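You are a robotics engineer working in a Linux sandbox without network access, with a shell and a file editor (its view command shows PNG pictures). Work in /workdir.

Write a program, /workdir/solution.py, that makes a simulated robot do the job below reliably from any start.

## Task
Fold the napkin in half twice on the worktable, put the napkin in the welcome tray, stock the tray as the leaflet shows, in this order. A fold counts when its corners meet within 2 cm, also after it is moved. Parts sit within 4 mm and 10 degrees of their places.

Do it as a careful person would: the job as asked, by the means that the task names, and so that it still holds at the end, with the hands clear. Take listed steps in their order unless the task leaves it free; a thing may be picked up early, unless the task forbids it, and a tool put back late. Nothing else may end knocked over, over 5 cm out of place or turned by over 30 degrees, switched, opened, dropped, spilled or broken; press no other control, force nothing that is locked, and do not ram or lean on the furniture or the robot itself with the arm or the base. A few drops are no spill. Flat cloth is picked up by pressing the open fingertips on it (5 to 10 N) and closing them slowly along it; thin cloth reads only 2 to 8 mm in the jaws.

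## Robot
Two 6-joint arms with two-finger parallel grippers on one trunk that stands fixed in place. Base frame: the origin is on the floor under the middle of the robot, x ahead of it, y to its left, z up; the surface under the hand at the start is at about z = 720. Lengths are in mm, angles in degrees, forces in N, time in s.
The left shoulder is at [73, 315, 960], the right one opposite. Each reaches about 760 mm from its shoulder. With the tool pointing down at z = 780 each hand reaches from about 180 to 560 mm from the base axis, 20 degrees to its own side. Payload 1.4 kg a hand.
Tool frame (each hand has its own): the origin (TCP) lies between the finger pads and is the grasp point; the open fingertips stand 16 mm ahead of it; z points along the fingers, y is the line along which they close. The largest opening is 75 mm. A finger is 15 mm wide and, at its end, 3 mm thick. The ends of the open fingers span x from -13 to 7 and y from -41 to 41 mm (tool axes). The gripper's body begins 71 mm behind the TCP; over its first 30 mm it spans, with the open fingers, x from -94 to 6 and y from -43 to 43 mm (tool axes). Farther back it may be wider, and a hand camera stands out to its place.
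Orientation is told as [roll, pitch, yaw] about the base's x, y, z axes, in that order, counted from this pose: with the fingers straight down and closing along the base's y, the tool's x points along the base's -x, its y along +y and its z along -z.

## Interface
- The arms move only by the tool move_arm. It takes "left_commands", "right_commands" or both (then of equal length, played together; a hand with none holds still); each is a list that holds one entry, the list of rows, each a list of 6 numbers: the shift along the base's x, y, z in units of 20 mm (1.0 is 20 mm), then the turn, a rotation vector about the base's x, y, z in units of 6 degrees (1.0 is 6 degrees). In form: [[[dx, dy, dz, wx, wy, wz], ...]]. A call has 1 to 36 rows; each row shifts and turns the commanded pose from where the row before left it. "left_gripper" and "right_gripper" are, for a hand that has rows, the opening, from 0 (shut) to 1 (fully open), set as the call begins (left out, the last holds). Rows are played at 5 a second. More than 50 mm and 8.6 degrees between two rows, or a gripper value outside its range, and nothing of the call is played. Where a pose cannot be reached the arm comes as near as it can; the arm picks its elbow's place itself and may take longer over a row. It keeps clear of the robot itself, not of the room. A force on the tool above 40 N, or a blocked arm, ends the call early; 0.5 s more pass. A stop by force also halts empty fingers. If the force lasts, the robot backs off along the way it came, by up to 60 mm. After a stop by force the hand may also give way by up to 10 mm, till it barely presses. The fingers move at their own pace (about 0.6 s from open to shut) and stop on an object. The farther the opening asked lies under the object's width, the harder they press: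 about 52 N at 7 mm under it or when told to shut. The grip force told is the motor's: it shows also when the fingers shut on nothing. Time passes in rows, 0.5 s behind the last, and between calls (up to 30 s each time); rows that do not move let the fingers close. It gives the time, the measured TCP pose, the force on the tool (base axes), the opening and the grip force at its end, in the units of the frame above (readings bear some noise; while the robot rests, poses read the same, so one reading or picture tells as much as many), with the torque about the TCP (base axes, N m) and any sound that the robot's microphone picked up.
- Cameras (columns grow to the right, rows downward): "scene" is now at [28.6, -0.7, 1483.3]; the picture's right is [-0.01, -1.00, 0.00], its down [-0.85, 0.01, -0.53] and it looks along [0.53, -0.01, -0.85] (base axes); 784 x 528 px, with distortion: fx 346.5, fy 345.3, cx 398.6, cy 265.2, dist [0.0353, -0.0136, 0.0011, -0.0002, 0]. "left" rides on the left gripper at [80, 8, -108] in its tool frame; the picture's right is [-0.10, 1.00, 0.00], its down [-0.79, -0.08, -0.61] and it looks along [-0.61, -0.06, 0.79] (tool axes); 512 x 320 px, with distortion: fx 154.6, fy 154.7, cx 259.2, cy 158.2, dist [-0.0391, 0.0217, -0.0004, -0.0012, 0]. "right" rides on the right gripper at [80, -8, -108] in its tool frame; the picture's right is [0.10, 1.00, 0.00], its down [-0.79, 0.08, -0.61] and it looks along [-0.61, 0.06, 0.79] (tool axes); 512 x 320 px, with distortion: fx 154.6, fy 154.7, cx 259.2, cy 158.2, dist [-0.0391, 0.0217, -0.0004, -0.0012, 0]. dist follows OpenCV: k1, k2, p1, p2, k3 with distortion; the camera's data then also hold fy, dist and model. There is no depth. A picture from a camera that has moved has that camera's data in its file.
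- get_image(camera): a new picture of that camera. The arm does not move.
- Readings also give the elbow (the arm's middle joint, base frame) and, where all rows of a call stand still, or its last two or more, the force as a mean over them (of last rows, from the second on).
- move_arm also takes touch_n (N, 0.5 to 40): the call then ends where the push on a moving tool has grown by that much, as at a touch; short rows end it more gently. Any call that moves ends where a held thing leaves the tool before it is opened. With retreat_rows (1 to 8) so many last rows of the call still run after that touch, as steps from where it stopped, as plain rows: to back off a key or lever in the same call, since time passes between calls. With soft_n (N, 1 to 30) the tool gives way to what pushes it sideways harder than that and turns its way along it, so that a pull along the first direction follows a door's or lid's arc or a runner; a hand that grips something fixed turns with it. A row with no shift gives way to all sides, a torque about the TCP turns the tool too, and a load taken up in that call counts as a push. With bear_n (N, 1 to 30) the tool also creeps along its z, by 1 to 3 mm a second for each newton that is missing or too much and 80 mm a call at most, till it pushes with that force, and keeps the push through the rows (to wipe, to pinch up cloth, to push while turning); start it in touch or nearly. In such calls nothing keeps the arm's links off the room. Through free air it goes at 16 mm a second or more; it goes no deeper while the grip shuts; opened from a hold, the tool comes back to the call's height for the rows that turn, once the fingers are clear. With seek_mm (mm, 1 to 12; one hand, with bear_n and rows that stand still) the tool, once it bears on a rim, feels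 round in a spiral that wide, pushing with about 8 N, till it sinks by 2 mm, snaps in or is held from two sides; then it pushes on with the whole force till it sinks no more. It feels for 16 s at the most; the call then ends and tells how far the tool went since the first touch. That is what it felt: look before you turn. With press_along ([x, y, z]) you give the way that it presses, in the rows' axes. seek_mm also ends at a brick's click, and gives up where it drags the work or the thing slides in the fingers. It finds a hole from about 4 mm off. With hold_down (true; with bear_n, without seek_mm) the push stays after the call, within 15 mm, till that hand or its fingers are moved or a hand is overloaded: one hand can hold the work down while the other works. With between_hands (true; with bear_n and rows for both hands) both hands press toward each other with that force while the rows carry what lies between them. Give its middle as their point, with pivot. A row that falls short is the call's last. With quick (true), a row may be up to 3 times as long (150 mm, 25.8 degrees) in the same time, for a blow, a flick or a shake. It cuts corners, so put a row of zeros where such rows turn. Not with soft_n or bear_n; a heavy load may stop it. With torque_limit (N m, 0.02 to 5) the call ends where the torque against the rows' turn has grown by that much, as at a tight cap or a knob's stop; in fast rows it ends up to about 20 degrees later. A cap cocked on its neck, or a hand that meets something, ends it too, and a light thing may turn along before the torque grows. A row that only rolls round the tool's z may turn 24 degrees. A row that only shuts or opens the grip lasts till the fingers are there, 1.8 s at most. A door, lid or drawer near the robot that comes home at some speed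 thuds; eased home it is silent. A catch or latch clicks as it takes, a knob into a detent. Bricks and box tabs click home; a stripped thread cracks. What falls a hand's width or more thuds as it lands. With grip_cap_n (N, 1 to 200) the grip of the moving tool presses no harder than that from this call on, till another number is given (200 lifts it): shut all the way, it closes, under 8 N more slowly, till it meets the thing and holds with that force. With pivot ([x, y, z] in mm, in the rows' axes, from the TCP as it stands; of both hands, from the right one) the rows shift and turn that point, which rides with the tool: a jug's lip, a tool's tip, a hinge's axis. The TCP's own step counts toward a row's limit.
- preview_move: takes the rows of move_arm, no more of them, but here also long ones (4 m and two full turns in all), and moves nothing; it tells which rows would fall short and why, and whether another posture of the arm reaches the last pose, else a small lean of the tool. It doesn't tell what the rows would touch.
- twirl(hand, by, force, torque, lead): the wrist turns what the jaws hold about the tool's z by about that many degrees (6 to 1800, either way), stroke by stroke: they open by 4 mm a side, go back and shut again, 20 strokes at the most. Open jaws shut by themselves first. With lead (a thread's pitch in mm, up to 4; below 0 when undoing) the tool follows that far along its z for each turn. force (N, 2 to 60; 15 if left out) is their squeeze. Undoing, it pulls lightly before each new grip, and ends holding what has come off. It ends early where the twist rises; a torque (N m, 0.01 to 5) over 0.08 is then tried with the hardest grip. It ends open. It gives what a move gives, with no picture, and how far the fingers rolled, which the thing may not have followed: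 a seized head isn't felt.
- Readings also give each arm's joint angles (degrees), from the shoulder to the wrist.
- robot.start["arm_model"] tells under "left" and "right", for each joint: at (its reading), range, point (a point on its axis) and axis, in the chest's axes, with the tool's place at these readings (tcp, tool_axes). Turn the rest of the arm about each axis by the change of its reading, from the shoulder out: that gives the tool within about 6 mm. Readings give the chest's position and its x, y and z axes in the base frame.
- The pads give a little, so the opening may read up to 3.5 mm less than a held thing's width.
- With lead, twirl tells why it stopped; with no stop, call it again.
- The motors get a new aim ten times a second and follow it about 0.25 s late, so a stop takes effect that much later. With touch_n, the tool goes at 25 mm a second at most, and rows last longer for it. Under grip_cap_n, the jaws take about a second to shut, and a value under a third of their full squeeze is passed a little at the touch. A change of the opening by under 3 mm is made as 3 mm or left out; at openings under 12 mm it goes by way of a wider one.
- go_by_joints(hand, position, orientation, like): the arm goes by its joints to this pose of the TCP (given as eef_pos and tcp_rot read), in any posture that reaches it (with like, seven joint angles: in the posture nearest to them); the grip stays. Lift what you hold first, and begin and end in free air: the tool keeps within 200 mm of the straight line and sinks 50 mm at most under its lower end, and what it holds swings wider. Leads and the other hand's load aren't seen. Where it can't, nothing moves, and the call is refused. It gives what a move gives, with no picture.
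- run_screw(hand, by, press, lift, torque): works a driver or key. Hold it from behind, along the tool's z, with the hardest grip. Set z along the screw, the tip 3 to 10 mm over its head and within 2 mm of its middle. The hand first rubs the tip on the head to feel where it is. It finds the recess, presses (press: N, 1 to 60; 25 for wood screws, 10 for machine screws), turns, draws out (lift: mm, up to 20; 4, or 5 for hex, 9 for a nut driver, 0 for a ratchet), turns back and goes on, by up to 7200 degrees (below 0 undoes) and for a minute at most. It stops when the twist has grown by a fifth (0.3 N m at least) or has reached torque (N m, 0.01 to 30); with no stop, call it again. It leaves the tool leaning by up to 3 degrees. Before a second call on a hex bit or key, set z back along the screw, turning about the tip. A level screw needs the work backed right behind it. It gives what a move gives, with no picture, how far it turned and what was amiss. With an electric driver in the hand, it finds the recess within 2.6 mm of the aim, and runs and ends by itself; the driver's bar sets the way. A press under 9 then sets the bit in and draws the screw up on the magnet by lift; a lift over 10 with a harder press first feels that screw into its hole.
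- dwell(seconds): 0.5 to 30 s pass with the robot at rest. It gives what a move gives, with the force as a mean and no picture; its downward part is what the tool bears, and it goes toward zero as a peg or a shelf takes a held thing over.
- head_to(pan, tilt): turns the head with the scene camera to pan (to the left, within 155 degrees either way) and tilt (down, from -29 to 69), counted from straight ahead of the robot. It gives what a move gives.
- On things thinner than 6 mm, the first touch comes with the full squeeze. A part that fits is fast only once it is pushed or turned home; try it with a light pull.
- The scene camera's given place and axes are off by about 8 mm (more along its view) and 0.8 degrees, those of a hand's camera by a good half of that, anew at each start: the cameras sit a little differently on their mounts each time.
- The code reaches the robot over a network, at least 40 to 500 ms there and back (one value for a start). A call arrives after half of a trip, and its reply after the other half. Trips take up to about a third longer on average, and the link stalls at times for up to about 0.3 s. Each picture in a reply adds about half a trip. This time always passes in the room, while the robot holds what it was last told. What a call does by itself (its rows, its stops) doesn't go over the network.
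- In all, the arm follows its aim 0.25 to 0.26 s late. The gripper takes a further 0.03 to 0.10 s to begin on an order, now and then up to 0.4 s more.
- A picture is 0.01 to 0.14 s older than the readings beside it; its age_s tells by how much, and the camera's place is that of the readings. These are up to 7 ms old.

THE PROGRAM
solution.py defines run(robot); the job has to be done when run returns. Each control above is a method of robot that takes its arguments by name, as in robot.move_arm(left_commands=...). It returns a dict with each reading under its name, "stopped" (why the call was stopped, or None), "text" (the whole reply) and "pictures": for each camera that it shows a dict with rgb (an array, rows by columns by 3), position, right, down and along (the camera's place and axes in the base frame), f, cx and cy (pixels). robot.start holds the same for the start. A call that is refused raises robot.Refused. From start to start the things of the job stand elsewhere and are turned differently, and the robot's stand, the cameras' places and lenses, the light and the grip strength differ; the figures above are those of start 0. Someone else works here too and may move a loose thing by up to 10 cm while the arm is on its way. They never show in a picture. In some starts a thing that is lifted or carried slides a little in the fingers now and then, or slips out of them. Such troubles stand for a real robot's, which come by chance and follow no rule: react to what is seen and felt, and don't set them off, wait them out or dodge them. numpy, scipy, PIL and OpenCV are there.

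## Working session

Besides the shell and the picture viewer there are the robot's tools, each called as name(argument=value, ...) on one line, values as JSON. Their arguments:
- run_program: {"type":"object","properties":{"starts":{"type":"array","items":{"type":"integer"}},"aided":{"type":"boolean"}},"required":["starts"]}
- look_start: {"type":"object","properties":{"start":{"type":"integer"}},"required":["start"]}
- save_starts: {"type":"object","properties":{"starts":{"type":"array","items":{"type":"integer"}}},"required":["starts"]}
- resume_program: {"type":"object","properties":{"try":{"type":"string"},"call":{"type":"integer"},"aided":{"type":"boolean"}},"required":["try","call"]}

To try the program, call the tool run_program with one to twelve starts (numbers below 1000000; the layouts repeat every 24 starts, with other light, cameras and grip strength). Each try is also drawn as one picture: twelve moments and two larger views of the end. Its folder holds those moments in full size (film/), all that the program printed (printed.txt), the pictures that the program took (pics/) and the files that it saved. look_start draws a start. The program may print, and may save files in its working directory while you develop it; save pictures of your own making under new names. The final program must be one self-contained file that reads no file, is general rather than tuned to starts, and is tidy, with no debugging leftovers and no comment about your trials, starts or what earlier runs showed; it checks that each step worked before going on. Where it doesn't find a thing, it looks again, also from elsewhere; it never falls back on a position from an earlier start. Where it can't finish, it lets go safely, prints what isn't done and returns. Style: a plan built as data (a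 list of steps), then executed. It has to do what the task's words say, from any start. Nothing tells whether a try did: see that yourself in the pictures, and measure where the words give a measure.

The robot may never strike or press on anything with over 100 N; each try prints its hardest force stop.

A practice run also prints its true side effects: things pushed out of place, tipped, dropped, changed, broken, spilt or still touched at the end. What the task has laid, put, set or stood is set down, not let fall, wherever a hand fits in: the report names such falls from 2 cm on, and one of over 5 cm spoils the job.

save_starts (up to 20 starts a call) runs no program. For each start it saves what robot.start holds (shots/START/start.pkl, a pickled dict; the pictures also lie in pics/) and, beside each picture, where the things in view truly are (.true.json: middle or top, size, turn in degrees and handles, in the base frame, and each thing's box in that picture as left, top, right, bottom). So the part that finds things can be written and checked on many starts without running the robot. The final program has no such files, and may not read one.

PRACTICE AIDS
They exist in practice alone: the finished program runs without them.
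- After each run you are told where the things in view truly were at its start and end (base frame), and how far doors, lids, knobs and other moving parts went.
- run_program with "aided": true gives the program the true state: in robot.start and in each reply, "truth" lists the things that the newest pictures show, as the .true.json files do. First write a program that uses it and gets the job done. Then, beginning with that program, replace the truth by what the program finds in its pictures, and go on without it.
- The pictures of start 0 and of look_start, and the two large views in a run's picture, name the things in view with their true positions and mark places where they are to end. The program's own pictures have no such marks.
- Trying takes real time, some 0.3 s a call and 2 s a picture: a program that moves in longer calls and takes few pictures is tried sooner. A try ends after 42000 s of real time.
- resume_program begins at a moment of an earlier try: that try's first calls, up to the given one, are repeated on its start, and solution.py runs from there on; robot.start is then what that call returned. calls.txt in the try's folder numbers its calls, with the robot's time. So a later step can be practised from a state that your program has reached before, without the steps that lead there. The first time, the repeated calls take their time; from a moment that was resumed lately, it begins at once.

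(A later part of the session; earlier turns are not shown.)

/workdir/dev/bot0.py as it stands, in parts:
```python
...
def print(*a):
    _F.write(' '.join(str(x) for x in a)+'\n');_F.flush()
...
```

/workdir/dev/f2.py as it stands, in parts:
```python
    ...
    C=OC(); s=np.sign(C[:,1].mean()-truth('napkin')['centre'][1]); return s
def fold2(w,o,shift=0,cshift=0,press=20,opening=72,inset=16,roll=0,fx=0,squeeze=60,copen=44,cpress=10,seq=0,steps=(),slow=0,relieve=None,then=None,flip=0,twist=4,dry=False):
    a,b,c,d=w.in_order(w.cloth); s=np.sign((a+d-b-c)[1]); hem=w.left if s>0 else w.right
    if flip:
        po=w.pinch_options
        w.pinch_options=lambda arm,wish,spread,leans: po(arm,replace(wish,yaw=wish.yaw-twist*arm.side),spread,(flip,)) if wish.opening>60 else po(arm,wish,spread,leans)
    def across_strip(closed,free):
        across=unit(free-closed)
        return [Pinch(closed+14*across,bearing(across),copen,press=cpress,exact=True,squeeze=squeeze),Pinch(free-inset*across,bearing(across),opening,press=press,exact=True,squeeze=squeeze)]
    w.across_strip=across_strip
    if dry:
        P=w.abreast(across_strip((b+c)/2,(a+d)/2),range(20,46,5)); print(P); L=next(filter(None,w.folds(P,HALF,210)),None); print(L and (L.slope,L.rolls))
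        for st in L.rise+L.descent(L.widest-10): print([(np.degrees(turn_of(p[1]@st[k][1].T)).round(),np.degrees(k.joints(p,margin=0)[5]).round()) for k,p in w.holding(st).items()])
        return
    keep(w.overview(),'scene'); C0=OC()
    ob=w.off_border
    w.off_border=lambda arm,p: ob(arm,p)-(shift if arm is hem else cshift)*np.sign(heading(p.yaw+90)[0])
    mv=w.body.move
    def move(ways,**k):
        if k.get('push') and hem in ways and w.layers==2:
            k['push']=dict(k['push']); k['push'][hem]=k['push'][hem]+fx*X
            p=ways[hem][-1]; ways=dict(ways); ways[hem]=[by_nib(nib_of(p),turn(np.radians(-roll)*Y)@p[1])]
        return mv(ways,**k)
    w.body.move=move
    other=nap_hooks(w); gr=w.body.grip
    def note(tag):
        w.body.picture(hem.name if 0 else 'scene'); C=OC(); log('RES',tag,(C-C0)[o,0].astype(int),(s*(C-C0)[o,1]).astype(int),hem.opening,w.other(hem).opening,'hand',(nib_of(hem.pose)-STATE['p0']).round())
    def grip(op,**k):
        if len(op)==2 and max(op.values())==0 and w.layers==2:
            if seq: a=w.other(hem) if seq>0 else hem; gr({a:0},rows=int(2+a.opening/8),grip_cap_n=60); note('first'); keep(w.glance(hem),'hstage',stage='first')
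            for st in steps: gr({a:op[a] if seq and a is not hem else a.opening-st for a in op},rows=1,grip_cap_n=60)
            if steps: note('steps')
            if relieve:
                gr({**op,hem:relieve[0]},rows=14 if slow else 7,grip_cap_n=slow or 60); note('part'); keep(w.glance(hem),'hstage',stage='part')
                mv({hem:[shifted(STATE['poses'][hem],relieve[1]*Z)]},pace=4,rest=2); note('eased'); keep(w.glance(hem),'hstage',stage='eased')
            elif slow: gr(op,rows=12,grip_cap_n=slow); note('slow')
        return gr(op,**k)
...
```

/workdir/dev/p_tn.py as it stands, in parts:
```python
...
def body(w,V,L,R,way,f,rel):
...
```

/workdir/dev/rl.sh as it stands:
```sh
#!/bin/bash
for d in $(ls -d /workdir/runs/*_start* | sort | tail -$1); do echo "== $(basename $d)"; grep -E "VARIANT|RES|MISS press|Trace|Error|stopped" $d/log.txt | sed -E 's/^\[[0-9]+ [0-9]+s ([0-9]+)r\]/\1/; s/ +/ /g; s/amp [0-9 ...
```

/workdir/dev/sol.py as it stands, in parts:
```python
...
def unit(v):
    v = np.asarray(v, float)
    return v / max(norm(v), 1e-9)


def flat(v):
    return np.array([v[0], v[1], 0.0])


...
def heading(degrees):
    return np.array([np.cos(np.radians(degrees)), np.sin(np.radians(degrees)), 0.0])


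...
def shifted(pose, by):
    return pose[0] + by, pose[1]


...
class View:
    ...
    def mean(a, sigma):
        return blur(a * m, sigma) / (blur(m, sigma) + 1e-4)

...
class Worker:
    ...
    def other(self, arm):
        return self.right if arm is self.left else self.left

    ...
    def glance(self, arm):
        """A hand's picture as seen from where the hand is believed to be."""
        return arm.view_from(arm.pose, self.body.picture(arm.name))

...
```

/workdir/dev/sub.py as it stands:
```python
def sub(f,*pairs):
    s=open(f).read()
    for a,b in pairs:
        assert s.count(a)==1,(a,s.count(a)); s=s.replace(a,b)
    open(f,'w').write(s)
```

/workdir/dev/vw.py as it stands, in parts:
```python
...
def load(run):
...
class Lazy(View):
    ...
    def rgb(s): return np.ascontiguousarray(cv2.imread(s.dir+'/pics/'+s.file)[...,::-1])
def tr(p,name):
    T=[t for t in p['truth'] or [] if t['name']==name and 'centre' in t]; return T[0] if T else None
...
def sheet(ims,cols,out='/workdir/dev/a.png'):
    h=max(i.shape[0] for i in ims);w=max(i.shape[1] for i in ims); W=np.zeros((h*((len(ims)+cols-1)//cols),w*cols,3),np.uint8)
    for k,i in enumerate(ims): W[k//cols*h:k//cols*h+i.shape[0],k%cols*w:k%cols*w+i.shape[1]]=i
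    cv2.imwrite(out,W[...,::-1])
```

```bash
cd /workdir/dev; cat > t176.py <<'E'
from vw import *
ims=[]
for r in sys.argv[1:]:
  for p in load(r+'_*'):
    if p['tag']=='hstage': im=cv2.resize(p['view'].rgb[70:270,150:370],None,fx=2.5,fy=2.5,interpolation=cv2.INTER_CUBIC); cv2.putText(im,r+p['stage'],(3,14),0,.5,(0,255,0),2); ims.append(im)
sheet(ims,min(len(ims),3))
E
python t176.py 115; grep -h "RES shut\|VARIANT\|RES hang" ../runs/{099,10?,11[0-3]}_*/log.txt | sed -E 's/^\[[^]]*\]//; s/ +/ /g; s/hand.*//; s/\] \[[^]]*\]/]/' | paste - - - | cut -c1-170
```

```text
 VARIANT 960,dict(shift=-3)	 RES shut [ 45 33 -25 -26] 3.0 2.3 	 RES hang [-113 -136 -111 -116] 3.0
 VARIANT 960,dict(fx=-4)	 RES shut [ 35 29 -41 -41] 7.6 2.3 	 RES hang [-115 -142 -109 -100] 2.7
 VARIANT 960,dict(roll=2)	 RES shut [ 47 37 -36 -35] 3.4 4.2 	 RES hang [-100 -97 -113 -113] 3.0
 VARIANT 960,dict(seq=1)	 RES shut [ 42 40 -29 -28] 4.2 2.3 	 RES hang [-114 -127 -116 -116] 3.4
 VARIANT 960,dict(slow=7.5)	 RES shut [ 36 35 -36 -37] 3.8 2.7 	 RES hang [-110 -126 -114 -113] 3.0
 VARIANT 960,dict(press=27)	 RES shut [ 44 43 -29 -30] 3.4 2.3 	 RES hang [ -99 -120 -114 -115] 3.0
 VARIANT 960,dict(slow=7.5,relieve=(13,3))	 VARIANT 960,dict(seq=1,relieve=(16,3))	 RES shut [ 32 31 -34 -34] 2.7 2.3 
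 RES hang [-110 -134 -116 -115] 2.7	 VARIANT 960,dict(slow=7.5,squeeze=2.5)	 RES shut [ 35 35 -26 -26] 17.9 4.2 
 RES hang [-120 -152 -118 -120] 3.0	 VARIANT 960,dict(slow=7.5,inset=30)	 RES shut [ 39 27 -19 -33] 6.5 2.3 
 RES hang [-117 -134 -133 -116] 2.3	 VARIANT 960,dict(roll=3.5)	 RES shut [ 21 20 -42 -57] 3.4 3.8 
 RES hang [-113 -114 -117 -116] 3.0	 VARIANT 960,dict(roll=2,press=25)	 VARIANT 960,dict(opening=58,press=25,roll=1)
 RES shut [ 30 29 -29 -28] 3.0 3.0 	 RES hang [ -94 -125 -130 -126] 3.0	 VARIANT 960,dict(cpress=17)
 RES shut [ 42 31 -26 -26] 6.8 4.6 	 RES hang [-113 -136 -115 -113] 2.7	 VARIANT 960,dict(roll=2.8)
 RES shut [ 35 33 -39 -40] 3.0 3.8 	 RES hang [-109 -118 -131 -113] 3.0	Traceback (most recent call last):
  File "/workdir/dev/t176.py", line 4, in <module>
    for p in load(r+'_*'):
             ~~~~^^^^^^^^
  File "/workdir/dev/vw.py", line 11, in load
    f=M[int(p['view'].file.split('_')[0])]; assert f.split('_')[1]==p['view'].file.split('_')[1]; p['view'].file=f
      ~^^^^^^^^^^^^^^^^^^^^^^^^^^^^^^^^^^^
KeyError: 1
```

```bash
cd /workdir/dev; ls ../runs/115_start960/pics/*.png | xargs -n1 basename | tr '\n' ' '; cat > t176.py <<'E'
from vw import *
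ims=[]
for r in sys.argv[2:]:
  F=sorted(glob.glob(f'../runs/{r}_*/pics/*left.png'))[-int(sys.argv[1]):]
  for f in F:
    im=cv2.resize(cv2.imread(f)[70:250,160:360,::-1],None,fx=2.5,fy=2.5,interpolation=cv2.INTER_CUBIC); cv2.putText(im,r+' '+f[-12:],(3,14),0,.5,(0,255,0),2); ims.append(im)
sheet(ims,min(len(ims),3))
E
python t176.py 3 115
```

```text
205_scene.png 206_scene.png 210_left.png 211_right.png 216_left.png 217_right.png 220_left.png 221_right.png 222_scene.png 224_scene.png 225_left.png 227_scene.png 228_left.png 232_scene.png 236_scene.png 
```

View /workdir/dev/a.png

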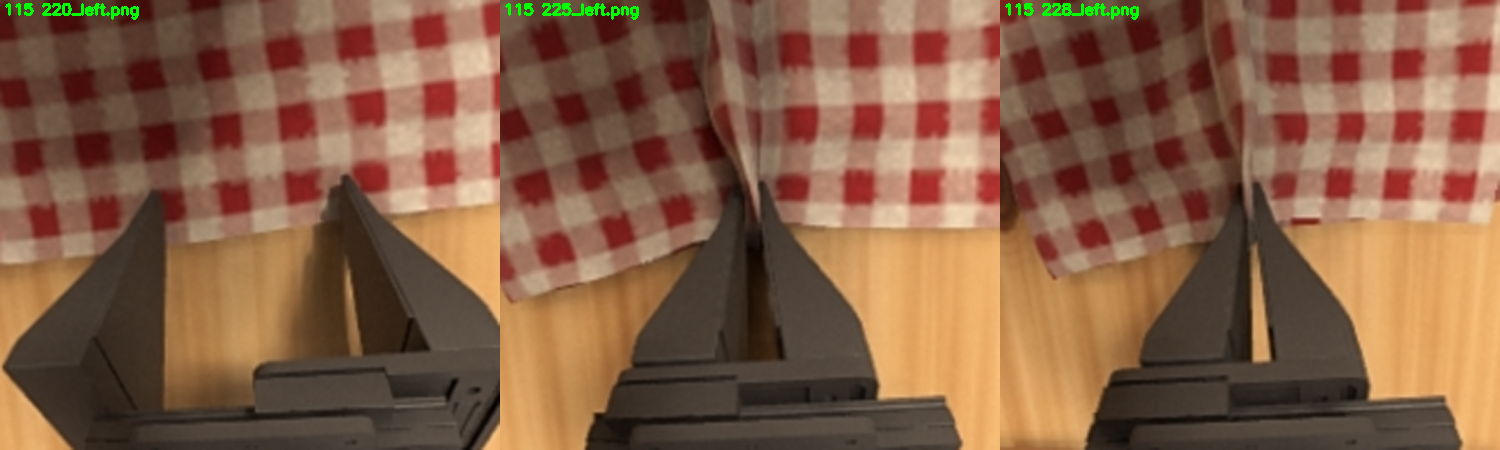

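```bash
cd /workdir/dev; cat > t177.py <<'E'
from vw import *
R=pickle.load(open('f2rows.pkl','rb')); out=[]
for r in R:
    C=r['C']; g=((C[1]-C[0])[:,0]*[1,1,-1,-1]).round().astype(int); z=C[2][:,2]
    pre=np.array([-(C[0][1]-C[0][0])[0],(C[0][2]-C[0][3])[0]])
    slip=np.array([g[0]-g[1],g[3]-g[2]]); hang=np.array([z[0]-z[1],z[3]-z[2]])-pre
    out.append((r['op'][0][0],f"{r['r'][9:]:>4}@{r['n']:<4} op {r['op'][0][0]}>{r['op'][1][0]} gather {g[[0,3]]} pre {pre.round().astype(int)} slip {slip} shed {hang.round().astype(int)} later {hang.sum()-slip.sum():.0f}"))
for g,l in sorted(out): print(l)
E
python t177.py; grep -o "finger_force: [0-9.]*" ../runs/115_start960/*.txt | sort | uniq -c | head -3; grep -n "grip_cap" src/*.py | cut -c1-150
```

```text
 967@230  op 3.0>3.0 gather [44 22] pre [1 2] slip [ 8 -1] shed [13  1] later 7
1016@1428 op 3.0>2.8 gather [25 48] pre [ 9 -6] slip [1 3] shed [12  7] later 15
1016@204  op 3.0>3.0 gather [35 33] pre [ 2 -5] slip [7 3] shed [12  8] later 10
 972@419  op 3.1>3.1 gather [41 30] pre [1 3] slip [ 3 -1] shed [10  7] later 15
1029@1132 op 3.2>3.0 gather [37 35] pre [ 3 -3] slip [6 4] shed [31  6] later 27
 972@233  op 3.4>3.1 gather [36 29] pre [10 -4] slip [6 2] shed [12  9] later 13
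1009@461  op 3.4>3.2 gather [33 31] pre [ 4 -3] slip [ 7 -1] shed [12  7] later 13
 969@224  op 3.5>3.2 gather [52 21] pre [ 1 -1] slip [9 2] shed [-1  4] later -8
1011@555  op 3.6>3.4 gather [29 42] pre [-3  2] slip [1 9] shed [ 3 13] later 6
1021@167  op 3.6>3.4 gather [34 53] pre [-2  7] slip [2 6] shed [11 -2] later 1
1027@222  op 3.7>3.2 gather [35 31] pre [ 7 -4] slip [10  2] shed [28  5] later 21
 980@224  op 3.8>3.2 gather [43 30] pre [ 2 -2] slip [1 2] shed [9 4] later 10
1023@277  op 4.0>3.6 gather [26 51] pre [2 3] slip [1 6] shed [-1  2] later -6
1025@1543 op 4.1>3.5 gather [36 34] pre [ 28 -11] slip [0 2] shed [-8 11] later 1
1023@868  op 4.3>3.3 gather [36 30] pre [0 1] slip [1 0] shed [ 2 -4] later -3
1011@1210 op 4.4>3.6 gather [36 49] pre [6 3] slip [-2 14] shed [-4 13] later -3
1013@234  op 4.4>3.4 gather [47 35] pre [ 3 -5] slip [2 5] shed [12  5] later 10
1009@1183 op 5.3>2.5 gather [37 36] pre [10 -7] slip [ 9 10] shed [15 24] later 20
 976@217  op 5.9>2.6 gather [49 24] pre [ 1 -3] slip [7 0] shed [-3  3] later -7
 974@307  op 6.0>2.8 gather [39 31] pre [ 2 -3] slip [ 1 -1] shed [15  4] later 19
1018@282  op 6.0>2.6 gather [41 37] pre [ 3 -1] slip [ 6 -2] shed [17  1] later 14
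1029@1449 op 6.1>2.5 gather [22 41] pre [10  4] slip [-2 16] shed [ 5 24] later 15
1009@1482 op 6.5>2.7 gather [23 50] pre [-5  5] slip [1 9] shed [10 11] later 11
1009@935  op 6.5>2.7 gather [33 35] pre [ 12 -13] slip [5 6] shed [ 5 13] later 7
1012@201  op 6.5>2.8 gather [31 39] pre [  8 -13] slip [ 4 10] shed [ 5 17] later 8
 962@216  op 6.6>2.7 gather [39 32] pre [ 4 -1] slip [ 8 -1] shed [ 15 -10] later -2
1014@220  op 6.6>2.7 gather [44 37] pre [0 6] slip [ 9 11] shed [15 18] later 13
 960@208  op 7.2>2.7 gather [39 30] pre [0 2] slip [11  1] shed [23 -1] later 10
1012@654  op 7.4>2.8 gather [28 44] pre [ 0 -1] slip [1 6] shed [-2  8] later -1
1014@916  op 7.4>2.7 gather [35 39] pre [ 7 -8] slip [11 10] shed [12  9] later 0
1025@298  op 7.6>2.7 gather [39 34] pre [ 8 -5] slip [7 4] shed [11  8] later 8
1016@1240 op 8.1>3.0 gather [30 39] pre [-4  2] slip [0 4] shed [ 5 10] later 11
1029@1306 op 8.2>2.9 gather [36 31] pre [ 3 -3] slip [6 2] shed [12  4] later 8
1016@457  op 8.5>3.0 gather [43 39] pre [-2  4] slip [12  2] shed [16 -1] later 1
1016@737  op 8.5>2.8 gather [32 40] pre [1 2] slip [ 0 10] shed [ 5 15] later 10
1027@889  op 10.0>3.1 gather [34 36] pre [-3  3] slip [0 0] shed [ 2 10] later 12
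src/l_parts.py:285:        self.body.grip({arm: 0}, rows=8, grip_cap_n=part.kind.squeeze)
src/m_napkin.py:211:            if not self.body.grip({arm: 0 for arm in poses}, rows=int(4 + max(arm.opening for arm in poses) / 6), grip_cap_n=like.
src/m_napkin.py:523:            self.body.grip({arm: 0}, rows=6, grip_cap_n=25)
```

```bash
cd /workdir/dev; grep -l "opening=58" ../runs/1*/log.txt | xargs grep -hE "RES|MISS press" | sed -E 's/^\[[^]]*\]//; s/ +/ /g' | cut -c1-130; printf "960,dict(opening=61,inset=18)\n960,dict(opening=61,inset=18)\n" > variants.txt
```

```text
 MISS press left op 58 -1.0 amp 0.11 believed -9.3 along -7.3 z -7.8 roll -1.5
 MISS press right op 44 -2.1 amp 0.11 believed -4.0 along 1.2 z 1.0 roll 0.2
 MISS press right op 44 0.6 amp 0.13 believed -0.2 along -1.9 z 0.8 roll 0.4
 RES pressed [2 1 0 0] [0 0 0 0] 57.8 43.7 hand [0. 0. 0.] roll -1.5
 RES shut [ 30 29 -29 -28] [14 13 7 7] 3.0 3.0 hand [-0. 0. -0.] roll -1.4
 RES lifted [ 37 34 -31 -31] [19 17 3 3] 3.0 3.0 hand [10. -7. 33.] roll 0.3
 RES hang [ -94 -125 -130 -126] 3.0
 RES end 29 [10 -5 -8 2] [15 -5 -6 -2] [1 5 5 2]
```

resume_program(try="095_start960", call=171, aided=true)

```text
start 960: the program ran to its end; ended at 435 s after 36 calls; force stops 0; side effects: none; picture: runs/116_start960/film.png
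truly, at the start (base frame, mm): napkin middle [457.0, 40.0, 742.0], its own corners [[462.0, 38.0, 720.0], [503.0, -40.0, 725.0], [401.0, 6.0, 721.0], [464.0, 132.0, 721.0]], 20% lying open; worktable top [660.0, -5.0, 720.0], turned -90.0 degrees; welcome tray top [536.0, -276.0, 726.0], turned 166.0 degrees; welcome tray middle [521.0, -337.0, 734.0], turned 166.0 degrees; schnapps flask middle [333.0, 363.0, 790.0], turned -149.0 degrees; cranberry jam jar middle [661.0, 262.0, 740.0], turned -86.0 degrees; apricot jam jar middle [267.0, 301.0, 740.0], turned 87.0 degrees; little honey jar middle [602.0, 360.0, 753.0], turned -122.0 degrees; pewter cup middle [539.0, 404.0, 751.0], turned 52.0 degrees; pewter cup middle [424.0, 365.0, 751.0], turned -92.0 degrees; souvenir cow bell middle [422.0, 285.0, 757.0], turned -92.0 degrees; wooden heart middle [410.0, 481.0, 730.0], turned 179.0 degrees; pantry board middle [463.0, 324.0, 724.0], turned -92.0 degrees
truly, at the end (base frame, mm): napkin middle [413.0, 9.0, 724.0], its own corners [[352.0, 89.0, 727.0], [362.0, 89.0, 724.0], [359.0, 90.0, 727.0], [335.0, 69.0, 721.0]], 27% lying open; worktable top [660.0, -5.0, 720.0], turned -90.0 degrees; welcome tray top [536.0, -276.0, 726.0], turned 166.0 degrees; welcome tray middle [521.0, -337.0, 734.0], turned 166.0 degrees; schnapps flask middle [333.0, 363.0, 790.0], turned -149.0 degrees; cranberry jam jar middle [661.0, 262.0, 740.0], turned -86.0 degrees; apricot jam jar middle [267.0, 301.0, 740.0], turned 87.0 degrees; little honey jar middle [602.0, 360.0, 753.0], turned -122.0 degrees; pewter cup middle [424.0, 365.0, 751.0], turned -92.0 degrees; souvenir cow bell middle [422.0, 285.0, 757.0], turned -92.0 degrees; pantry board middle [463.0, 324.0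, 724.0], turned -92.0 degrees; welcome tray leaflet middle [821.0, -29.0, 853.0], turned -92.0 degrees
```

```bash
cd /workdir/dev; ./rl.sh 1; python t176.py 3 116
```

```text
== 116_start960
1 VARIANT 960,dict(opening=61,inset=18)
31 MISS press left op 61 1.6 believed -1.0 along -2.8 z -1.8 roll -0.7
31 MISS press right op 44 -1.7 believed -2.2 along -0.1 z 0.9 roll -0.0
57 MISS press left op 61 0.8 believed -2.1 along -3.7 z -2.3 roll -0.8
57 MISS press right op 44 1.1 believed 0.6 along -1.2 z 1.0 roll -0.1
59 RES pressed [3 2 0 0] [1 1 0 0] 61.6 43.7 hand [0. 0. 0.] roll -0.8
105 RES shut [ 38 34 -24 -24] [18 15 2 2] 6.1 2.3 hand [ 4. -0. -0.] roll -0.2
122 RES lifted [ 33 28 -45 -46] [12 8 14 14] 2.7 2.3 hand [-3. -5. 29.] roll -0.1
163 RES hang [-114 -136 -115 -116] 2.7
230 RES end 34 [ 0 -17 7 10] [ 4 -15 5 4] [7 1 7 4]
```

```bash
cd /workdir/dev; python - <<'E'
from sub import sub
sub('f2.py',("dry=False):","dry=False,tall=0,part=26,again=0):"),
("""            if seq: a=""","""            if tall:
                cl=w.other(hem); P=STATE['poses']; snap=lambda t:(note(t),w.glance(hem))
                gr({cl:0,hem:part},rows=9,grip_cap_n=60); snap('part')
                if again:
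                    out=s*Y
                    mv({hem:[shifted(P[hem],8*Z),shifted(P[hem],12*Z+32*out)]},pace=10); gr({hem:again},rows=3)
                    mv({hem:[shifted(P[hem],30*Z+32*out),shifted(P[hem],28*Z),shifted(P[hem],12*Z)]},pace=10); snap('free')
                    mv({hem:[shifted(P[hem],-2*Z)]},pace=8,rest=3,pressing=True,push={hem:-press*(Z+0.6*flat(P[hem][1][:,2]))}); snap('again')
                    mv({cl:[shifted(P[cl],10*Z)]},pace=8)
                    gr({hem:0},rows=10,grip_cap_n=60)
                    P[cl]=shifted(P[cl],tall*Z)
                else:
                    mv({hem:[shifted(P[hem],6*Z)],cl:[shifted(P[cl],5*Z)]},pace=6,rest=1)
                    P[cl]=shifted(P[cl],tall*Z); mv({cl:[P[cl]]},pace=6,rest=2); snap('tall')
                ca=w.carry; st=[0]
                def carry(stops,**k):
                    dirs=[Z,unit(X+Z),X+0.2*Z,X] if len(stops)==4 and st[0] else [Z]*4; st[0]+=1
                    ca([{a:(p+(a is cl)*(tall-4)*d,R) for a,(p,R) in q.items()} for q,d in zip(stops,dirs)],**k)
                w.carry=carry; k['rows']=6
            if seq: a="""))
E
printf "960,dict(flip=-26,inset=17,tall=36)\n960,dict(flip=-26,inset=17,tall=32,again=72,part=22)\n" > variants.txt
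```

```text
(no output)
```

resume_program(try="095_start960", call=171, aided=true)

```text
start 960: the program ran to its end; ended at 422 s after 31 calls; force stops 0; side effects: none; picture: runs/117_start960/film.png
truly, at the start (base frame, mm): napkin middle [457.0, 40.0, 742.0], its own corners [[462.0, 38.0, 720.0], [503.0, -40.0, 725.0], [401.0, 6.0, 721.0], [464.0, 132.0, 721.0]], 20% lying open; worktable top [660.0, -5.0, 720.0], turned -90.0 degrees; welcome tray top [536.0, -276.0, 726.0], turned 166.0 degrees; welcome tray middle [521.0, -337.0, 734.0], turned 166.0 degrees; schnapps flask middle [333.0, 363.0, 790.0], turned -149.0 degrees; cranberry jam jar middle [661.0, 262.0, 740.0], turned -86.0 degrees; apricot jam jar middle [267.0, 301.0, 740.0], turned 87.0 degrees; little honey jar middle [602.0, 360.0, 753.0], turned -122.0 degrees; pewter cup middle [539.0, 404.0, 751.0], turned 52.0 degrees; pewter cup middle [424.0, 365.0, 751.0], turned -92.0 degrees; souvenir cow bell middle [422.0, 285.0, 757.0], turned -92.0 degrees; wooden heart middle [410.0, 481.0, 730.0], turned 179.0 degrees; pantry board middle [463.0, 324.0, 724.0], turned -92.0 degrees
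truly, at the end (base frame, mm): napkin middle [430.0, 40.0, 723.0], its own corners [[297.0, 95.0, 723.0], [543.0, 127.0, 722.0], [545.0, 129.0, 721.0], [296.0, 94.0, 721.0]], 45% lying open; worktable top [660.0, -5.0, 720.0], turned -90.0 degrees; welcome tray top [536.0, -276.0, 726.0], turned 166.0 degrees; welcome tray middle [521.0, -337.0, 734.0], turned 166.0 degrees; schnapps flask middle [333.0, 363.0, 790.0], turned -149.0 degrees; cranberry jam jar middle [661.0, 262.0, 740.0], turned -86.0 degrees; apricot jam jar middle [267.0, 301.0, 740.0], turned 87.0 degrees; little honey jar middle [602.0, 360.0, 753.0], turned -122.0 degrees; pewter cup middle [539.0, 404.0, 751.0], turned 52.0 degrees; pewter cup middle [424.0, 365.0, 751.0], turned -92.0 degrees; souvenir cow bell middle [422.0, 285.0, 757.0], turned -92.0 degrees; wooden heart middle [410.0, 481.0, 730.0], turned 179.0 degrees; pantry board middle [463.0, 324.0, 724.0], turned -92.0 degrees; welcome tray leaflet middle [821.0, -29.0, 853.0], turned -92.0 degrees
EXC .items()}, **options)
    ~~~~~~~~~~~^^^^^^^^^^^^^^^^^^^^^^^^^^^^^^^^^^^^^^^^^^^^^^^^^^^^^^^^^^^^^^^^^^^^^^^^^
  File "/workdir/dev/sol.py", line 718, in follow
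    raise Trouble(why)
sol.Trouble: stopped in row 6 (left hand): the held thing left the tool; the commanded pose is now the measured one
```

```bash
cd /workdir/dev; ./rl.sh 1; python t176.py 5 117
```

```text
== 117_start960
1 VARIANT 960,dict(flip=-26,inset=17,tall=36)
29 MISS press left op 72 -1.2 believed 4.2 along 3.2 z -2.0 roll 1.3
29 MISS press right op 44 -2.7 believed -4.1 along 0.1 z 1.1 roll 0.3
56 MISS press left op 72 -6.0 believed 0.7 along 0.9 z -0.4 roll 0.7
56 MISS press right op 44 0.4 believed 0.3 along -2.1 z 1.0 roll -0.3
85 MISS press left op 72 0.4 believed 10.9 along 4.5 z -1.7 roll 1.1
88 RES pressed [ -1 -2 -11 -11] [-4 -3 8 8] 71.8 43.7 hand [0. 0. 0.] roll 1.1
142 RES part [ 19 19 -34 -34] [ 3 3 10 10] 26.6 3.8 hand [ 1. -1. 0.]
158 ! stopped in row 6 (left hand): the held thing left the tool; the commanded pose is now the measured one
158 stopped stopped in row 6 (left hand): the held thing left the tool; the commanded pose is now the measured one
171 Traceback (most recent call last):
 if not self.body.grip({arm: 0 for arm in poses}, rows=int(4 + max(arm.opening for arm in poses) / 6), grip_cap_n=like.squeeze)['stopped']:
sol.Trouble: stopped in row 6 (left hand): the held thing left the tool; the commanded pose is now the measured one
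```

```bash
cd /workdir/dev; python - <<'E'
from sub import sub
sub('f2.py',("    mv=w.body.move\n","""    mv0=w.body.move
    def mv(ways,**k):
        for i in range(3):
            try: return mv0(ways,**k)
            except Trouble as t:
                if 'left the tool' not in str(t) or hem.opening<12: raise
"""))
E
printf "960,dict(flip=-26,inset=18,press=21,tall=36)\n960,dict(flip=-26,inset=18,press=21,tall=32,again=72,part=22)\n" > variants.txt
```

```text
(no output)
```

resume_program(try="095_start960", call=171, aided=true)

```text
start 960: the program ran to its end; ended at 440 s after 41 calls; force stops 0; side effects: none; picture: runs/118_start960/film.png
truly, at the start (base frame, mm): napkin middle [457.0, 40.0, 742.0], its own corners [[462.0, 38.0, 720.0], [503.0, -40.0, 725.0], [401.0, 6.0, 721.0], [464.0, 132.0, 721.0]], 20% lying open; worktable top [660.0, -5.0, 720.0], turned -90.0 degrees; welcome tray top [536.0, -276.0, 726.0], turned 166.0 degrees; welcome tray middle [521.0, -337.0, 734.0], turned 166.0 degrees; schnapps flask middle [333.0, 363.0, 790.0], turned -149.0 degrees; cranberry jam jar middle [661.0, 262.0, 740.0], turned -86.0 degrees; apricot jam jar middle [267.0, 301.0, 740.0], turned 87.0 degrees; little honey jar middle [602.0, 360.0, 753.0], turned -122.0 degrees; pewter cup middle [539.0, 404.0, 751.0], turned 52.0 degrees; pewter cup middle [424.0, 365.0, 751.0], turned -92.0 degrees; souvenir cow bell middle [422.0, 285.0, 757.0], turned -92.0 degrees; wooden heart middle [410.0, 481.0, 730.0], turned 179.0 degrees; pantry board middle [463.0, 324.0, 724.0], turned -92.0 degrees
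truly, at the end (base frame, mm): napkin middle [431.0, 8.0, 724.0], its own corners [[351.0, 67.0, 725.0], [359.0, 70.0, 722.0], [351.0, 68.0, 723.0], [351.0, 64.0, 723.0]], 26% lying open; worktable top [660.0, -5.0, 720.0], turned -90.0 degrees; welcome tray top [536.0, -276.0, 726.0], turned 166.0 degrees; welcome tray middle [521.0, -337.0, 734.0], turned 166.0 degrees; schnapps flask middle [333.0, 363.0, 790.0], turned -149.0 degrees; cranberry jam jar middle [661.0, 262.0, 740.0], turned -86.0 degrees; apricot jam jar middle [267.0, 301.0, 740.0], turned 87.0 degrees; little honey jar middle [602.0, 360.0, 753.0], turned -122.0 degrees; pewter cup middle [539.0, 404.0, 751.0], turned 52.0 degrees; pewter cup middle [424.0, 365.0, 751.0], turned -92.0 degrees; souvenir cow bell middle [422.0, 285.0, 757.0], turned -92.0 degrees; pantry board middle [463.0, 324.0, 724.0], turned -92.0 degrees; welcome tray leaflet middle [821.0, -29.0, 853.0], turned -92.0 degrees
```

```bash
cd /workdir/dev; ./rl.sh 1; python t176.py 5 118
```

```text
== 118_start960
0 VARIANT 960,dict(flip=-26,inset=18,press=21,tall=36)
26 MISS press left op 72 2.3 believed 6.3 along 2.1 z -2.3 roll 1.2
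26 MISS press right op 44 -1.2 believed -3.6 along 1.1 z 1.1 roll 0.0
60 MISS press left op 72 0.2 believed 5.4 along 3.9 z -2.0 roll 1.3
62 RES pressed [ 2 2 -4 -4] [0 1 3 3] 71.8 44.1 hand [0. 0. 0.] roll 1.3
108 RES part [ 24 24 -29 -31] [ 5 6 9 10] 25.8 3.8 hand [-1. -0. 0.]
139 RES tall [ 28 27 -24 -25] [ 9 9 -6 -6] 25.5 2.3 hand [ 8. -3. 8.]
154 RES shut [ 36 34 -28 -29] [13 12 -4 -4] 2.7 2.3 hand [ 9. -3. 9.] roll -0.1
164 RES lifted [ 40 39 -39 -40] [-4 -5 -5 -5] 2.7 2.3 hand [ 6. -2. 26.] roll -0.3
206 RES hang [-111 -118 -122 -113] 2.7
290 RES end 10 [-2 -2 -2 6] [ 0 -3 0 2] [5 3 3 2]
```

View /workdir/dev/a.png

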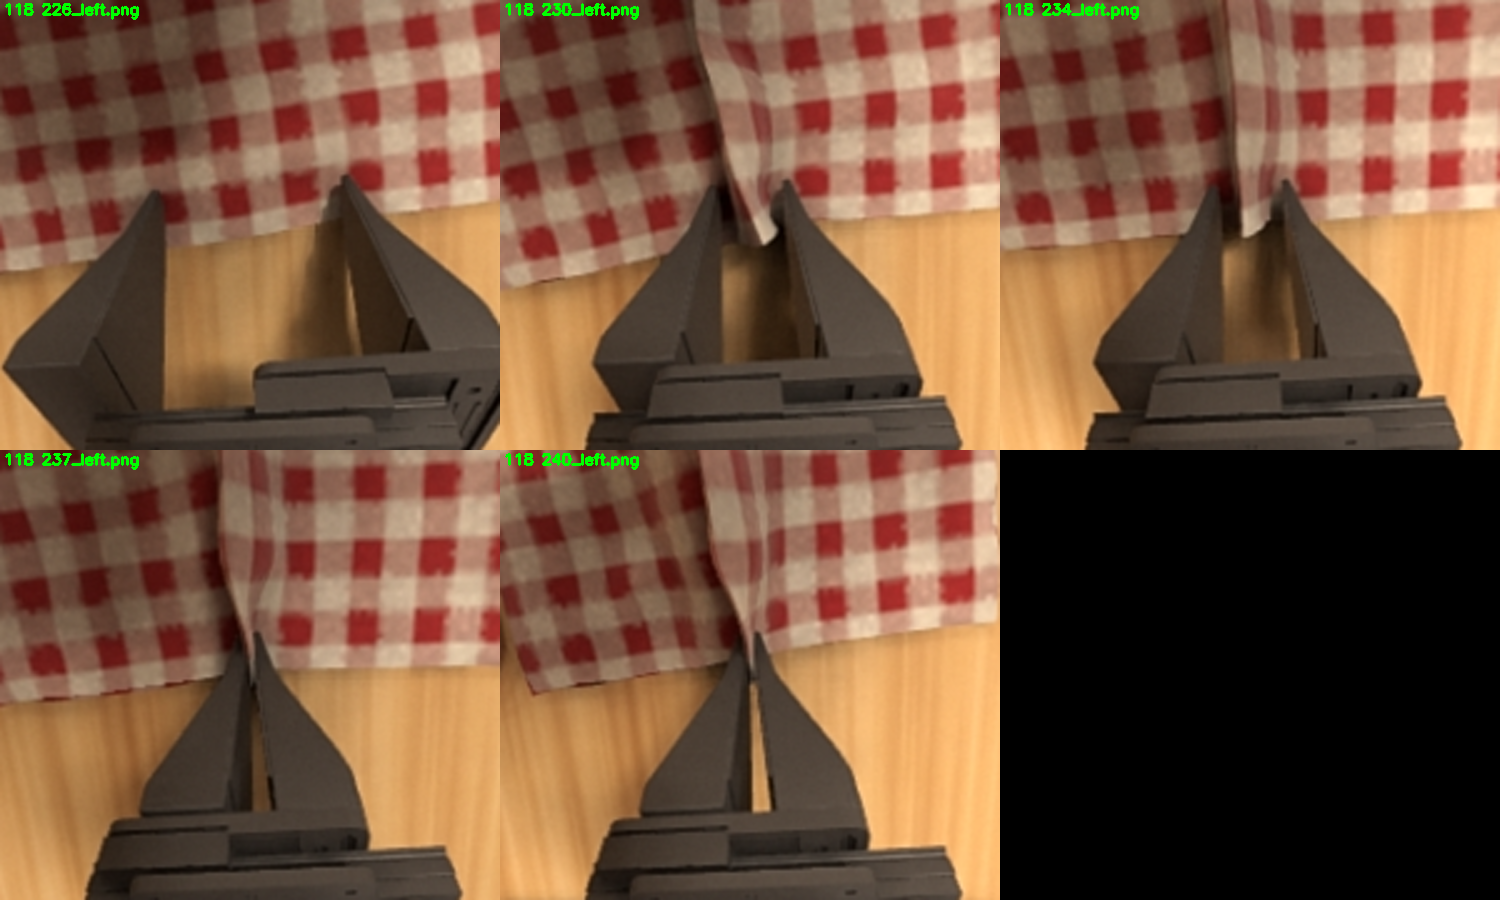

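```bash
cd /workdir/dev; cat > t178.py <<'E'
from vw import *
import os,re,hl
rows=[]
for r in sorted(os.listdir('../runs')):
    if r[:3] not in sys.argv[1:] or r[:3]=='095' and int(r[9:])//24%2: continue
    P=load(r); L=open(f'../runs/{r}/log.txt').read().split('\n'); D=[i for i,l in enumerate(L) if 'DID fold_once' in l]; k=0
    for i,p in enumerate(P):
        if p.get('what')=='fold_once':
            pre=[q for q in P[:i] if q.get('seen')][-1]
            oc=lambda q:np.array(tr(q,'napkin')['own_corners'],float); c0,c1=oc(pre),oc(p)
            near=c0[:,0]<c0[:,0].mean(); left=c0[:,1]>c0[:,1].mean()
            ops=[re.findall(r'open ([\d.]+)',[l for l in L[:D[k]] if t in l and 'open' in l][-1]) for t in(' shut',' lifted')]; k+=1
            z=(c0[:,0]+1j*c0[:,1]); z-=z.mean(); o=np.argsort(np.angle(z)); ideal=206.1*np.exp(1j*np.radians([-135,-45,45,135])); rot=(z[o]*ideal.conj()).sum(); e=np.zeros(4,complex); e[o]=z[o]*abs(rot)/rot-ideal
            txt=''
            for j,sd in enumerate((1,0)):
                a,b=[np.flatnonzero((near==n)&(left==sd))[0] for n in(1,0)]
                S=[q for q in P[:i] if q['n']>pre['n'] and q['tag']=='stripes' and q['what']=='press' and (q['pinch'].point[1]>c0[:,1].mean())==sd]
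                m=S[-1]['miss']*np.sign(heading(S[-1]['pinch'].yaw+90)[0]); d=c1[a]-c1[b]
                txt+=f" | {len(S)} {m:4.1f} {ops[0][j]:>4}>{ops[1][j]} pre{e[a].real+e[b].real:4.0f}{(e[a]-e[b]).imag:4.0f} d{d[0]:4.0f}{d[1]:4.0f}"
            print(f"{r[9:]:>4}@{p['n']:<4}{int(p['ok'])}",txt,'| r',(abs(z)-206).round().astype(int)[o])
E
python t178.py 095 114
```

```text
 960@157 1  | 1 -1.1  1.9>1.9 pre  -2   7 d   1  -1 | 2  0.1  1.9>1.9 pre   2  -3 d  -1   1 | r [ 1  0 -6  0]
 962@168 1  | 1  0.6  2.3>2.3 pre  -0   1 d   1   1 | 2 -0.8  2.0>2.0 pre   0  -1 d  -6   3 | r [3 2 2 3]
 962@346 1  | 1  0.6  2.0>2.0 pre  -5   1 d  -5   5 | 2 -0.2  2.0>2.0 pre   5   9 d -11  11 | r [-3  6 -3  1]
 967@182 1  | 3  0.7  1.9>1.9 pre  -4   7 d  -8   0 | 1  0.7  1.9>1.9 pre   4   0 d  -3   3 | r [ 0  3 -2  5]
 969@175 1  | 3  1.7  1.8>1.8 pre   0   2 d  -1  -1 | 1 -0.4  1.6>1.6 pre  -0  -3 d  -8   3 | r [2 0 2 3]
 972@164 1  | 1 -0.7  2.0>1.7 pre  -5   1 d  -4   4 | 1 -0.0  2.0>1.7 pre   5   8 d  -6  10 | r [-4  6 -2  2]
 972@374 1  | 1  0.2  2.5>1.7 pre  -0   0 d  -4  -3 | 1  0.9  2.0>1.7 pre   0   0 d  -9   2 | r [1 1 2 2]
 974@258 1  | 1  0.3  1.8>1.8 pre   1  -1 d  -4  -3 | 2 -1.0  1.8>1.8 pre  -1  -2 d  -1  -3 | r [3 0 2 1]
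 976@174 1  | 1  0.5  2.0>2.0 pre   2  -1 d  -1   1 | 2  0.6  2.3>2.3 pre  -2  -3 d   1  -3 | r [-1 -5  1 -1]
 980@170 1  | 2  0.3  2.4>2.4 pre   0   1 d  -1  -1 | 1 -0.6  1.9>1.9 pre  -0  -2 d  -5   0 | r [2 1 2 3]
1009@415 1  | 1  0.0  1.7>1.7 pre   0  -5 d   2  -3 | 1 -0.2  1.7>1.7 pre  -0   5 d   3  -2 | r [-5 -2  0 -3]
1009@893 1  | 1  1.1  1.9>1.9 pre   6  -2 d -16 -12 | 1 -0.3  1.7>1.7 pre  -6  -9 d -10  -9 | r [  0 -10   3  -2]
1009@11411  | 1 -0.5  3.0>1.7 pre  -0   4 d  14   6 | 4 -0.6  1.7>1.7 pre   0  -3 d   4  10 | r [ 0 -2 -2  1]
1009@14211  | 2 -0.3  2.5>2.3 pre  -4   2 d   4   5 | 1 -0.2  1.9>1.9 pre   4   6 d   6   6 | r [-5  2 -3  1]
1011@500 1  | 2 -0.0  2.3>2.1 pre   1   9 d   2   5 | 1 -0.4  1.9>1.9 pre  -1 -12 d   1   3 | r [ 2 -8 -4  1]
1011@820 1  | 2 -0.4  1.9>1.9 pre   2   7 d -10  -8 | 2  0.7  2.1>2.1 pre  -2 -11 d  -3  -8 | r [ 4 -5 -6 -2]
1011@992 0  | 1  1.0  1.9>1.9 pre   6  -6 d  -8 -13 | 2  1.1  1.9>1.9 pre  -6  -6 d -26  -9 | r [ -4 -13  -1 -10]
1011@11651  | 1  0.9  1.9>1.9 pre   8 -12 d   4  -4 | 1 -0.0  2.1>2.1 pre  -8  -5 d -22  -1 | r [ -7 -17   1 -13]
1012@150 1  | 5  2.0  2.4>2.2 pre   4  -3 d -10 -10 | 1  0.1  1.8>1.8 pre  -4  -5 d  -1 -10 | r [ 5 -1  4  0]
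1012@591 1  | 1 -0.6  1.9>1.9 pre  -1   5 d  -8  -1 | 1  1.2  1.8>1.8 pre   1  -3 d  -2   0 | r [ 1 -1  0  4]
1013@186 1  | 1  0.1  1.8>1.8 pre   1   1 d  -2  -3 | 1  0.5  2.0>1.9 pre  -1  -3 d   0  -5 | r [3 1 0 1]
1014@153 1  | 1  1.2  2.0>2.0 pre   6  -9 d  -4  -6 | 2 -0.1  2.0>2.0 pre  -6  -2 d  -3   0 | r [ 2 -3  5 -6]
1014@502 0  | 1 -0.5  5.5>2.0 pre  -7   5 d  -8  -1 | 3  0.4  2.0>2.0 pre   7   9 d   0   4 | r [-7  4 -5  3]
1014@700 0  | 2  1.0  2.0>2.0 pre  -6   5 d  19   0 | 1 -0.4  2.0>2.0 pre   6   7 d  27   3 | r [-4  5 -5  4]
1014@865 1  | 4 -1.0  1.6>1.6 pre  -8  11 d -10   5 | 2 -1.0  2.0>2.0 pre   8   4 d -10   6 | r [ -6   3 -10   3]
1016@148 1  | 2  1.0  2.3>2.3 pre   3  -1 d  -3  -3 | 1  0.3  2.8>2.3 pre  -3  -5 d  -3  -4 | r [ 4 -2  3 -1]
1016@401 1  | 1  0.1  3.7>1.8 pre  -4   5 d  -1   3 | 3 -0.9  1.8>1.8 pre   4   3 d   1   4 | r [-1  4 -7 -1]
1016@687 1  | 1  0.4  1.8>1.8 pre  -3  11 d   2   0 | 3 -1.1  4.4>1.6 pre   3  -5 d   1   3 | r [-1 -2 -7  3]
1016@11891  | 1  1.1  2.3>2.3 pre  -5   8 d  -1   6 | 1  0.8  1.8>1.8 pre   5   3 d   4   2 | r [-6 -1 -6  4]
1016@13611  | 1  0.9  1.8>1.8 pre   5  -6 d   3  -6 | 1  0.9  1.8>1.8 pre  -5  -3 d   1  -2 | r [ 0 -5  0 -8]
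1018@233 1  | 3 -1.0  2.3>2.1 pre   1   3 d   1  -1 | 1  0.4  1.8>1.8 pre  -1  -6 d  -6   4 | r [ 3 -2  1  3]
1021@125 1  | 1  0.1  2.0>2.0 pre  -2  -2 d -14  -8 | 1 -0.0  1.7>1.7 pre   2   7 d   1  -2 | r [-5  1 -2 -2]
1023@214 1  | 1  0.5  2.0>2.0 pre  -0   1 d  -3  -2 | 1  1.0  1.7>1.7 pre   0  -1 d  -1   4 | r [2 1 2 3]
1023@814 1  | 3  1.5  1.7>1.7 pre   8  -1 d  -3   0 | 1 -0.9  1.7>1.7 pre  -8 -15 d -20   1 | r [  1 -15   0  -6]
1025@248 1  | 1  0.2  1.9>1.9 pre  -4   8 d  -5   4 | 1 -0.3  1.9>1.9 pre   4  -0 d  -7   7 | r [ 0  3 -4  5]
1025@14851  | 3 -1.0  1.9>1.9 pre -12   7 d -14  12 | 1  0.7  2.2>1.9 pre  12  17 d   0  28 | r [-16   4 -17  -3]
1027@145 1  | 1 -0.1  1.9>1.9 pre  -1   3 d  -3   4 | 3 -1.6  1.9>1.9 pre   1  -0 d -11   6 | r [1 2 0 4]
1027@841 1  | 1 -0.1  1.9>1.9 pre   3  -1 d  -4  -7 | 4  1.7  1.9>1.9 pre  -3  -6 d   3  -4 | r [ 4 -2  0 -3]
1029@10811  | 1 -0.4  1.8>1.8 pre  -4   8 d   0  -1 | 2  0.0  1.8>1.8 pre   4  -0 d  15  -3 | r [-3 -1 -6  2]
1029@12641  | 4 -0.7  2.2>2.2 pre  -3   3 d  -2   3 | 1  1.1  2.9>2.3 pre   3   3 d   0   2 | r [-2  3 -2  2]
1029@13991  | 1 -1.0  2.3>2.2 pre  -6  -3 d  -1  -3 | 1  0.2  1.8>1.8 pre   6  15 d   5  11 | r [-15   0  -4  -2]
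1029@16581  | 2 -0.8  2.1>2.0 pre  -5   1 d   3   8 | 3  0.4  1.8>1.8 pre   5   8 d   1  15 | r [-7  2 -5 -1]
```

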